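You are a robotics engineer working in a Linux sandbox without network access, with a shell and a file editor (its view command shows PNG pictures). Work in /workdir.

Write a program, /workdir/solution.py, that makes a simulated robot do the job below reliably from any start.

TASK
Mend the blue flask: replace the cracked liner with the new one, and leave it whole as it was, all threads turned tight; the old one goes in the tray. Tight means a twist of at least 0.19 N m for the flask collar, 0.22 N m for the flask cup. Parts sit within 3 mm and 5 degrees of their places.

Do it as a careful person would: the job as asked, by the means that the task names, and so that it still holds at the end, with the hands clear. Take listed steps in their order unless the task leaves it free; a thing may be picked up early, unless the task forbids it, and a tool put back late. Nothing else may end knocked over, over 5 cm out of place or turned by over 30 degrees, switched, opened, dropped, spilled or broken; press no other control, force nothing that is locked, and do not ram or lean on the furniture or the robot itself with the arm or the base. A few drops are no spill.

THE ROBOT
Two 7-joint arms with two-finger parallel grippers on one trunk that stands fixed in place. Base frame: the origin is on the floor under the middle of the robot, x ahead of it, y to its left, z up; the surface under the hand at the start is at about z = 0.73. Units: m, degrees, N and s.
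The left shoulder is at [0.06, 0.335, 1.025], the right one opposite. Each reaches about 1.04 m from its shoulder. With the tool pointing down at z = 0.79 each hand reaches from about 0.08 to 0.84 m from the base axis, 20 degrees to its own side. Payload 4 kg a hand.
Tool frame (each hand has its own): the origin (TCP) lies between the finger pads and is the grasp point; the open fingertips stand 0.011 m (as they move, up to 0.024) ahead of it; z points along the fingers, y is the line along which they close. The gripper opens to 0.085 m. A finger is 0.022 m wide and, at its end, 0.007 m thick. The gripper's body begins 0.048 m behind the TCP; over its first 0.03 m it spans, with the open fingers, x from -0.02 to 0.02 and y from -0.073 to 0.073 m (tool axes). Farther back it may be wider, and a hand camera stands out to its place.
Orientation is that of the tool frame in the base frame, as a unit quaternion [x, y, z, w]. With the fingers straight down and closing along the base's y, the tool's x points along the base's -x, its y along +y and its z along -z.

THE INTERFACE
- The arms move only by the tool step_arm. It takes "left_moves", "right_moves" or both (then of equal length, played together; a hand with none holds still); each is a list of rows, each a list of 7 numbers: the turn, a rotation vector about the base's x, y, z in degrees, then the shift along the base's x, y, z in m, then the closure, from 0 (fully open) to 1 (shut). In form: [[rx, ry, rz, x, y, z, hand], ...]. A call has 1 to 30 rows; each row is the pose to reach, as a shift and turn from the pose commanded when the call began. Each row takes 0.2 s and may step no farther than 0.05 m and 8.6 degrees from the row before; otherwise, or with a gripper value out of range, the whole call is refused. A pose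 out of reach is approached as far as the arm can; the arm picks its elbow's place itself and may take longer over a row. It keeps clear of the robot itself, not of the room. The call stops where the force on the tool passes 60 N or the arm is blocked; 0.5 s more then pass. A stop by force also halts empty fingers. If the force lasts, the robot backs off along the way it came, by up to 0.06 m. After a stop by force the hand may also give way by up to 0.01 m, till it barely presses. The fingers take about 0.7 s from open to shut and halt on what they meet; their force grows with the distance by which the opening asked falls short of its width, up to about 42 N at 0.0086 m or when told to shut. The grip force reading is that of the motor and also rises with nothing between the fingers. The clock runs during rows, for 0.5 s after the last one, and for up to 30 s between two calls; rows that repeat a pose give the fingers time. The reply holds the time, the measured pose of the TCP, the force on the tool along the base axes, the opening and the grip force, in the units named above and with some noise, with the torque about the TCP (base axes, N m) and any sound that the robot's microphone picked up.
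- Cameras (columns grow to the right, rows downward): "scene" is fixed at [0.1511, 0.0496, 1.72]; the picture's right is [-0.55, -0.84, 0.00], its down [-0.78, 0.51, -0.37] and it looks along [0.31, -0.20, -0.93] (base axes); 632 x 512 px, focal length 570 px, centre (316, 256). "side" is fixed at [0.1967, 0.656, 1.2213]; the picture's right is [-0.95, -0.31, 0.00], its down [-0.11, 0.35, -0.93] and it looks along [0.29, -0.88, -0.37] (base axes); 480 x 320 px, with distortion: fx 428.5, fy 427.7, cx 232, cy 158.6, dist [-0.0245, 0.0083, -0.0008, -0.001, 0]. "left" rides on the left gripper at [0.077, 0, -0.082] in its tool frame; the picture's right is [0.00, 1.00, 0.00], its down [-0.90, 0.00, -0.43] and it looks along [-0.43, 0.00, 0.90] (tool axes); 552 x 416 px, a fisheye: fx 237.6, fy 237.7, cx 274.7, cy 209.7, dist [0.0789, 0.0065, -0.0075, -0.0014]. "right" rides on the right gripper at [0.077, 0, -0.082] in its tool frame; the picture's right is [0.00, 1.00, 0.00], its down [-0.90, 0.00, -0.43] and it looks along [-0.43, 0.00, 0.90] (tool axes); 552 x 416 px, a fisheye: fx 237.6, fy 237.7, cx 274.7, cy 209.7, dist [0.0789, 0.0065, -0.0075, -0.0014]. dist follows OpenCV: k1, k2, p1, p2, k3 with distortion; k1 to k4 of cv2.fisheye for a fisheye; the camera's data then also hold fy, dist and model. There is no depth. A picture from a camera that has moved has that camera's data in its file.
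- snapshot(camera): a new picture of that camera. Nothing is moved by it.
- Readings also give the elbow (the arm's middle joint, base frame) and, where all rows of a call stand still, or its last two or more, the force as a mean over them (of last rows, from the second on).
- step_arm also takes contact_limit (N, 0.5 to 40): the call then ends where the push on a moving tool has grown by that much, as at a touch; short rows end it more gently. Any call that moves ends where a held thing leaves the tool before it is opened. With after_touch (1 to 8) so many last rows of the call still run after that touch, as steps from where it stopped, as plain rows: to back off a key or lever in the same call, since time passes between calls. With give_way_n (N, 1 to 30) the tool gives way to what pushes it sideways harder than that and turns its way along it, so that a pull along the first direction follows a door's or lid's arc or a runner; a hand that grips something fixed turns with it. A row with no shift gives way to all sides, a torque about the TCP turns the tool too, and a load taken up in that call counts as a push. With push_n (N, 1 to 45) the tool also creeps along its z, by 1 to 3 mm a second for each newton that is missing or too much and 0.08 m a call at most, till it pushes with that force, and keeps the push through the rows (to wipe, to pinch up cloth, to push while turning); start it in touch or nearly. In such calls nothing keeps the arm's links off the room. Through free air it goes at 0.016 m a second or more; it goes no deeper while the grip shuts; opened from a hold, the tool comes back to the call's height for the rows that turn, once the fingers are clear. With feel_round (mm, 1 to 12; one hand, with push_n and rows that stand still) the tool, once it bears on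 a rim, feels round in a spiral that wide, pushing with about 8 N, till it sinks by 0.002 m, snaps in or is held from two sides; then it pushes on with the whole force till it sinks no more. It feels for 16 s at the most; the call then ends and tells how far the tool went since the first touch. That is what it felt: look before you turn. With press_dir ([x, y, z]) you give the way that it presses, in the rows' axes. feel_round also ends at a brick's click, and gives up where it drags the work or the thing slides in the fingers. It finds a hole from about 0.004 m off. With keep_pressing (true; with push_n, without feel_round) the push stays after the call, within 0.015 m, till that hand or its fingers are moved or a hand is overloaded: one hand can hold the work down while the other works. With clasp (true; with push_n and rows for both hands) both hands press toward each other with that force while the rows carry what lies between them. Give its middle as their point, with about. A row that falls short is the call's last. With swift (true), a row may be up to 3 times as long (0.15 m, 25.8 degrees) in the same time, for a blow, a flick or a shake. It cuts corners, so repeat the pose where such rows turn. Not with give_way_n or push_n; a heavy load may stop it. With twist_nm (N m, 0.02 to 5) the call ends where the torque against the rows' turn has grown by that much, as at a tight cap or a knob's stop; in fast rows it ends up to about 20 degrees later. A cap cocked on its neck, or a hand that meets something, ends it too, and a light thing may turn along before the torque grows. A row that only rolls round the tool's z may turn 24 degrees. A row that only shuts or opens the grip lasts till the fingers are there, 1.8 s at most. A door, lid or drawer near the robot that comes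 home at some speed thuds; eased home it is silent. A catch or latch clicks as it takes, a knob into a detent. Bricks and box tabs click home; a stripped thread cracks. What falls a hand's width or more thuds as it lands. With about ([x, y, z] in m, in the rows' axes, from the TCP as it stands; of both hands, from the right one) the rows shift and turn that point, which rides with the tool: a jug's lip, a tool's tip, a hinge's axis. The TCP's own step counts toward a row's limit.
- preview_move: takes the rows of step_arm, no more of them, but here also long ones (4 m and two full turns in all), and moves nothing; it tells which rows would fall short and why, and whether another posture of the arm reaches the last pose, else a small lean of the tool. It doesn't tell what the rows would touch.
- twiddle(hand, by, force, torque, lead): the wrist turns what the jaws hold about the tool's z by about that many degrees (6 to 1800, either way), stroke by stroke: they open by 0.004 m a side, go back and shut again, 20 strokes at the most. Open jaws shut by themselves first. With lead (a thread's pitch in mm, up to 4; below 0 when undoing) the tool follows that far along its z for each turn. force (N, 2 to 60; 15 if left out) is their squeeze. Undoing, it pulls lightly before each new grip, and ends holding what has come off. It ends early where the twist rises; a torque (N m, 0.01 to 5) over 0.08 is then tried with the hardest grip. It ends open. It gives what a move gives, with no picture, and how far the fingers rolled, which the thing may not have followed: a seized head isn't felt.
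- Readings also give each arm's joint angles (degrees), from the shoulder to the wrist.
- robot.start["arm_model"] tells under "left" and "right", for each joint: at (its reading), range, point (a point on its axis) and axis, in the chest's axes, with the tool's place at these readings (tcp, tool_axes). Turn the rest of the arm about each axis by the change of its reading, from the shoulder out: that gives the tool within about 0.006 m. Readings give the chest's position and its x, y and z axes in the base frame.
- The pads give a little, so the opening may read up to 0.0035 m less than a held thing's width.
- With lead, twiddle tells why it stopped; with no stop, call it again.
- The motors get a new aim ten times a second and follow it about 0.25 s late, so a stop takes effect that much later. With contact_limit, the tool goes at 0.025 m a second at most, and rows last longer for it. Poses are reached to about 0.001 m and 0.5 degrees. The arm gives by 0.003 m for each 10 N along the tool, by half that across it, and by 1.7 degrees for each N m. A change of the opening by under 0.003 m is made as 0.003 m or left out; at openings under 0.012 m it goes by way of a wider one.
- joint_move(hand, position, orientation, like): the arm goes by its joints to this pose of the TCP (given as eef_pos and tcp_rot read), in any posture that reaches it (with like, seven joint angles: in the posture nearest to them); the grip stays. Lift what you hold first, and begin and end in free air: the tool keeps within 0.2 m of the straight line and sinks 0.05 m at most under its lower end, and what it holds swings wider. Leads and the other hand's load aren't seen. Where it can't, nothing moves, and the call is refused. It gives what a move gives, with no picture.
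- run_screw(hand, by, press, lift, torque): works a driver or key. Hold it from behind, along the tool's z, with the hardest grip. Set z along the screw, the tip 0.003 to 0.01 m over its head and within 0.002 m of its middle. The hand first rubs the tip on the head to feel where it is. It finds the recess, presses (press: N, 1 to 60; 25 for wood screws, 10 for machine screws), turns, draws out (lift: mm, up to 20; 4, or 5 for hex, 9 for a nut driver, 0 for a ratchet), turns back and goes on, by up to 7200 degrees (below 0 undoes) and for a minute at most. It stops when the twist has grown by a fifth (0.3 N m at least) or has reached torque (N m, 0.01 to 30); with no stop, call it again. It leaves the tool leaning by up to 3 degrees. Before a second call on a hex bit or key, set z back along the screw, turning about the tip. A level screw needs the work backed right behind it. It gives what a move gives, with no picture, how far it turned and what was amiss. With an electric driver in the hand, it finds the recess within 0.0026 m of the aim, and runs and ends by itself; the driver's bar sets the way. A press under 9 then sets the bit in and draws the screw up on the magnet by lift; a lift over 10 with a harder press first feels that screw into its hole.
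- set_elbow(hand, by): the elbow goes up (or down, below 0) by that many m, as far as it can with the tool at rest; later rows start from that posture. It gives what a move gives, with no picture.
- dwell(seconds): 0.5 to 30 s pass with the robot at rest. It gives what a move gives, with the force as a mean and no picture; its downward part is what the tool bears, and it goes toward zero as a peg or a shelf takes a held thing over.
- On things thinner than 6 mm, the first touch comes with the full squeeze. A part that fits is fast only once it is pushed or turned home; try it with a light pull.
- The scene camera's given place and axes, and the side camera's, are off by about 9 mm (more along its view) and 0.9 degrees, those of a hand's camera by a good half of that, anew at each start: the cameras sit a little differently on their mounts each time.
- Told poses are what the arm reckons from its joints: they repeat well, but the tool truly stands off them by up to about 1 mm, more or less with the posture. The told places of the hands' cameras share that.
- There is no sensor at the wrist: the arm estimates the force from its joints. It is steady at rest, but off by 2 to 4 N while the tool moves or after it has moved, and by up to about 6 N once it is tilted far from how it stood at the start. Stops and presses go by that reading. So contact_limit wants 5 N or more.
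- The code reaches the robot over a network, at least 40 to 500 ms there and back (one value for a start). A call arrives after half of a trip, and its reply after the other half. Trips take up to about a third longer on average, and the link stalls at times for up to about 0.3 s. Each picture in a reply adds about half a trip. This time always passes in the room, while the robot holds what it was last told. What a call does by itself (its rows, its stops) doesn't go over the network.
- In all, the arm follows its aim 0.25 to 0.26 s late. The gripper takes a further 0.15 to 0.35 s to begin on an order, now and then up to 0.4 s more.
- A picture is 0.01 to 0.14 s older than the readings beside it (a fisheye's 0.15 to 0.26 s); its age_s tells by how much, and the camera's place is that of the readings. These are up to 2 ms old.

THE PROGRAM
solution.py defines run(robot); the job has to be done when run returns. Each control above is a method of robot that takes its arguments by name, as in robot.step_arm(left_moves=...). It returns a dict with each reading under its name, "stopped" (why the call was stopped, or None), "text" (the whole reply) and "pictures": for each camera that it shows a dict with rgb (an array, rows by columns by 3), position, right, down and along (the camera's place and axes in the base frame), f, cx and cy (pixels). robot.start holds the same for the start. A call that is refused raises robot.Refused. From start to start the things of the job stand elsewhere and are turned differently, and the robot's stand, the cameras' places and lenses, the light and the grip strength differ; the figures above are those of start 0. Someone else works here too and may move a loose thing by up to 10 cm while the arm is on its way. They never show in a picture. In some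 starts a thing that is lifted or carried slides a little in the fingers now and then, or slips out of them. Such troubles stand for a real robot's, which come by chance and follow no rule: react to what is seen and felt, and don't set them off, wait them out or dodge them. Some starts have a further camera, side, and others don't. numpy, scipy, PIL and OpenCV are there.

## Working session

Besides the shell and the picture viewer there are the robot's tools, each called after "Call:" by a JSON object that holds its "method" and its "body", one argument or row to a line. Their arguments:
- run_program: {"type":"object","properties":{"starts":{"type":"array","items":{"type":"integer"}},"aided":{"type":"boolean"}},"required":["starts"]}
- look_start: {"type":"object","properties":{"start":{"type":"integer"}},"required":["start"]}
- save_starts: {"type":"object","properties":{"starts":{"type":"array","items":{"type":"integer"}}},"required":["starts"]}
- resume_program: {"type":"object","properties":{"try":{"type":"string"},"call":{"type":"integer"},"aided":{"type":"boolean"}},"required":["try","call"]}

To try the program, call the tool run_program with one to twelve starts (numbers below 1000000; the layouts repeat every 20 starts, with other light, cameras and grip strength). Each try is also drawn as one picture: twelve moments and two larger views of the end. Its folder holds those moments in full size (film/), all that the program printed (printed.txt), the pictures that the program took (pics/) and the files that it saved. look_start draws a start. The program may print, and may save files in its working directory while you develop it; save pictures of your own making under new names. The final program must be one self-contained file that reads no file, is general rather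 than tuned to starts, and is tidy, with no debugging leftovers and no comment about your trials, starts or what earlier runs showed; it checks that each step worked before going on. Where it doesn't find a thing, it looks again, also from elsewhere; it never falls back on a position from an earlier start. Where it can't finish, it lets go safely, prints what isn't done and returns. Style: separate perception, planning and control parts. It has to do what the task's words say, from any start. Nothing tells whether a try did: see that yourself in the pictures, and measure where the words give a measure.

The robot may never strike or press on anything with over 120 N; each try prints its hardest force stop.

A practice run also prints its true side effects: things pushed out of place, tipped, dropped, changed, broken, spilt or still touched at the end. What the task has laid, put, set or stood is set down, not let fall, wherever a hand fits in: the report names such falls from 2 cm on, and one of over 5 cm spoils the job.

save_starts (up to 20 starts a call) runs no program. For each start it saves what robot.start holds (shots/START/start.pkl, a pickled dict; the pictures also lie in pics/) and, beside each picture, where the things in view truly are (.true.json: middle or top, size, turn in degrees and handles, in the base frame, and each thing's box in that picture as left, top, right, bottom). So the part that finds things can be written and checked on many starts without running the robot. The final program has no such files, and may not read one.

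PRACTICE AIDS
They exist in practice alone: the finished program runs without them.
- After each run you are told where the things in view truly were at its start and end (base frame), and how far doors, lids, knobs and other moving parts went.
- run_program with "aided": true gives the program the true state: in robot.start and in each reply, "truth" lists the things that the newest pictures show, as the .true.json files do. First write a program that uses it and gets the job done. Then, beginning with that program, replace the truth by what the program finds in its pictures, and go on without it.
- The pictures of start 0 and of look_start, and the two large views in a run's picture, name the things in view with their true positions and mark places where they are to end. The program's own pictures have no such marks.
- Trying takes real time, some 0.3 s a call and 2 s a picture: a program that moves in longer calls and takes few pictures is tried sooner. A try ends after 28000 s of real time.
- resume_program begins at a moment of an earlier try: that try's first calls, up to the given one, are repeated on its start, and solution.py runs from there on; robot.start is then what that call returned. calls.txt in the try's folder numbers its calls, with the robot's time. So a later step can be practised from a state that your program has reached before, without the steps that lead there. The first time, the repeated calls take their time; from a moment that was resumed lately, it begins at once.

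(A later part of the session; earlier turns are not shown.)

View /workdir/runs/051_start5012/film.png

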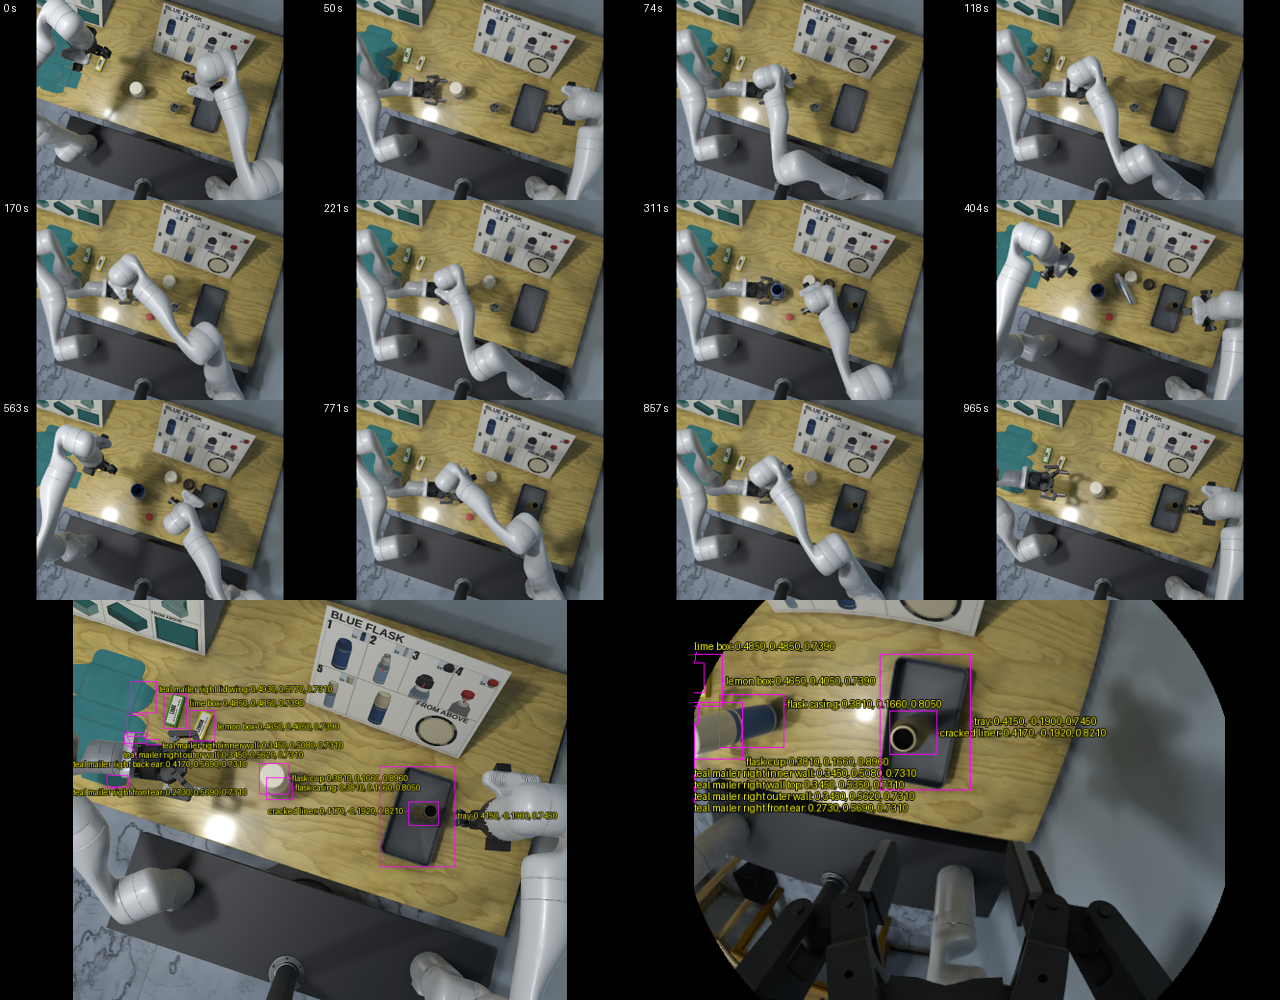

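View /workdir/tmp/m.png

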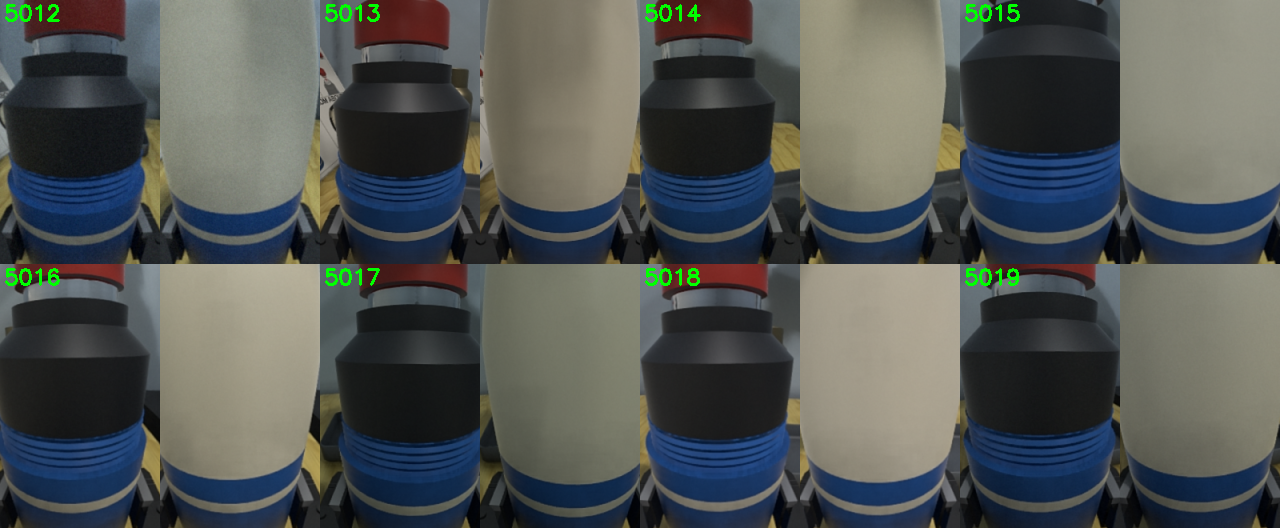

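```bash
cd /workdir && cmp solution.py tmp/final_v5.py && echo same && python3 -m py_compile solution.py && echo compiles && wc -l solution.py && grep -nE "open\(|imwrite|imread|pickle|truth|np\.load|np\.save" solution.py | head
```

```text
same
compiles
2135 solution.py
```

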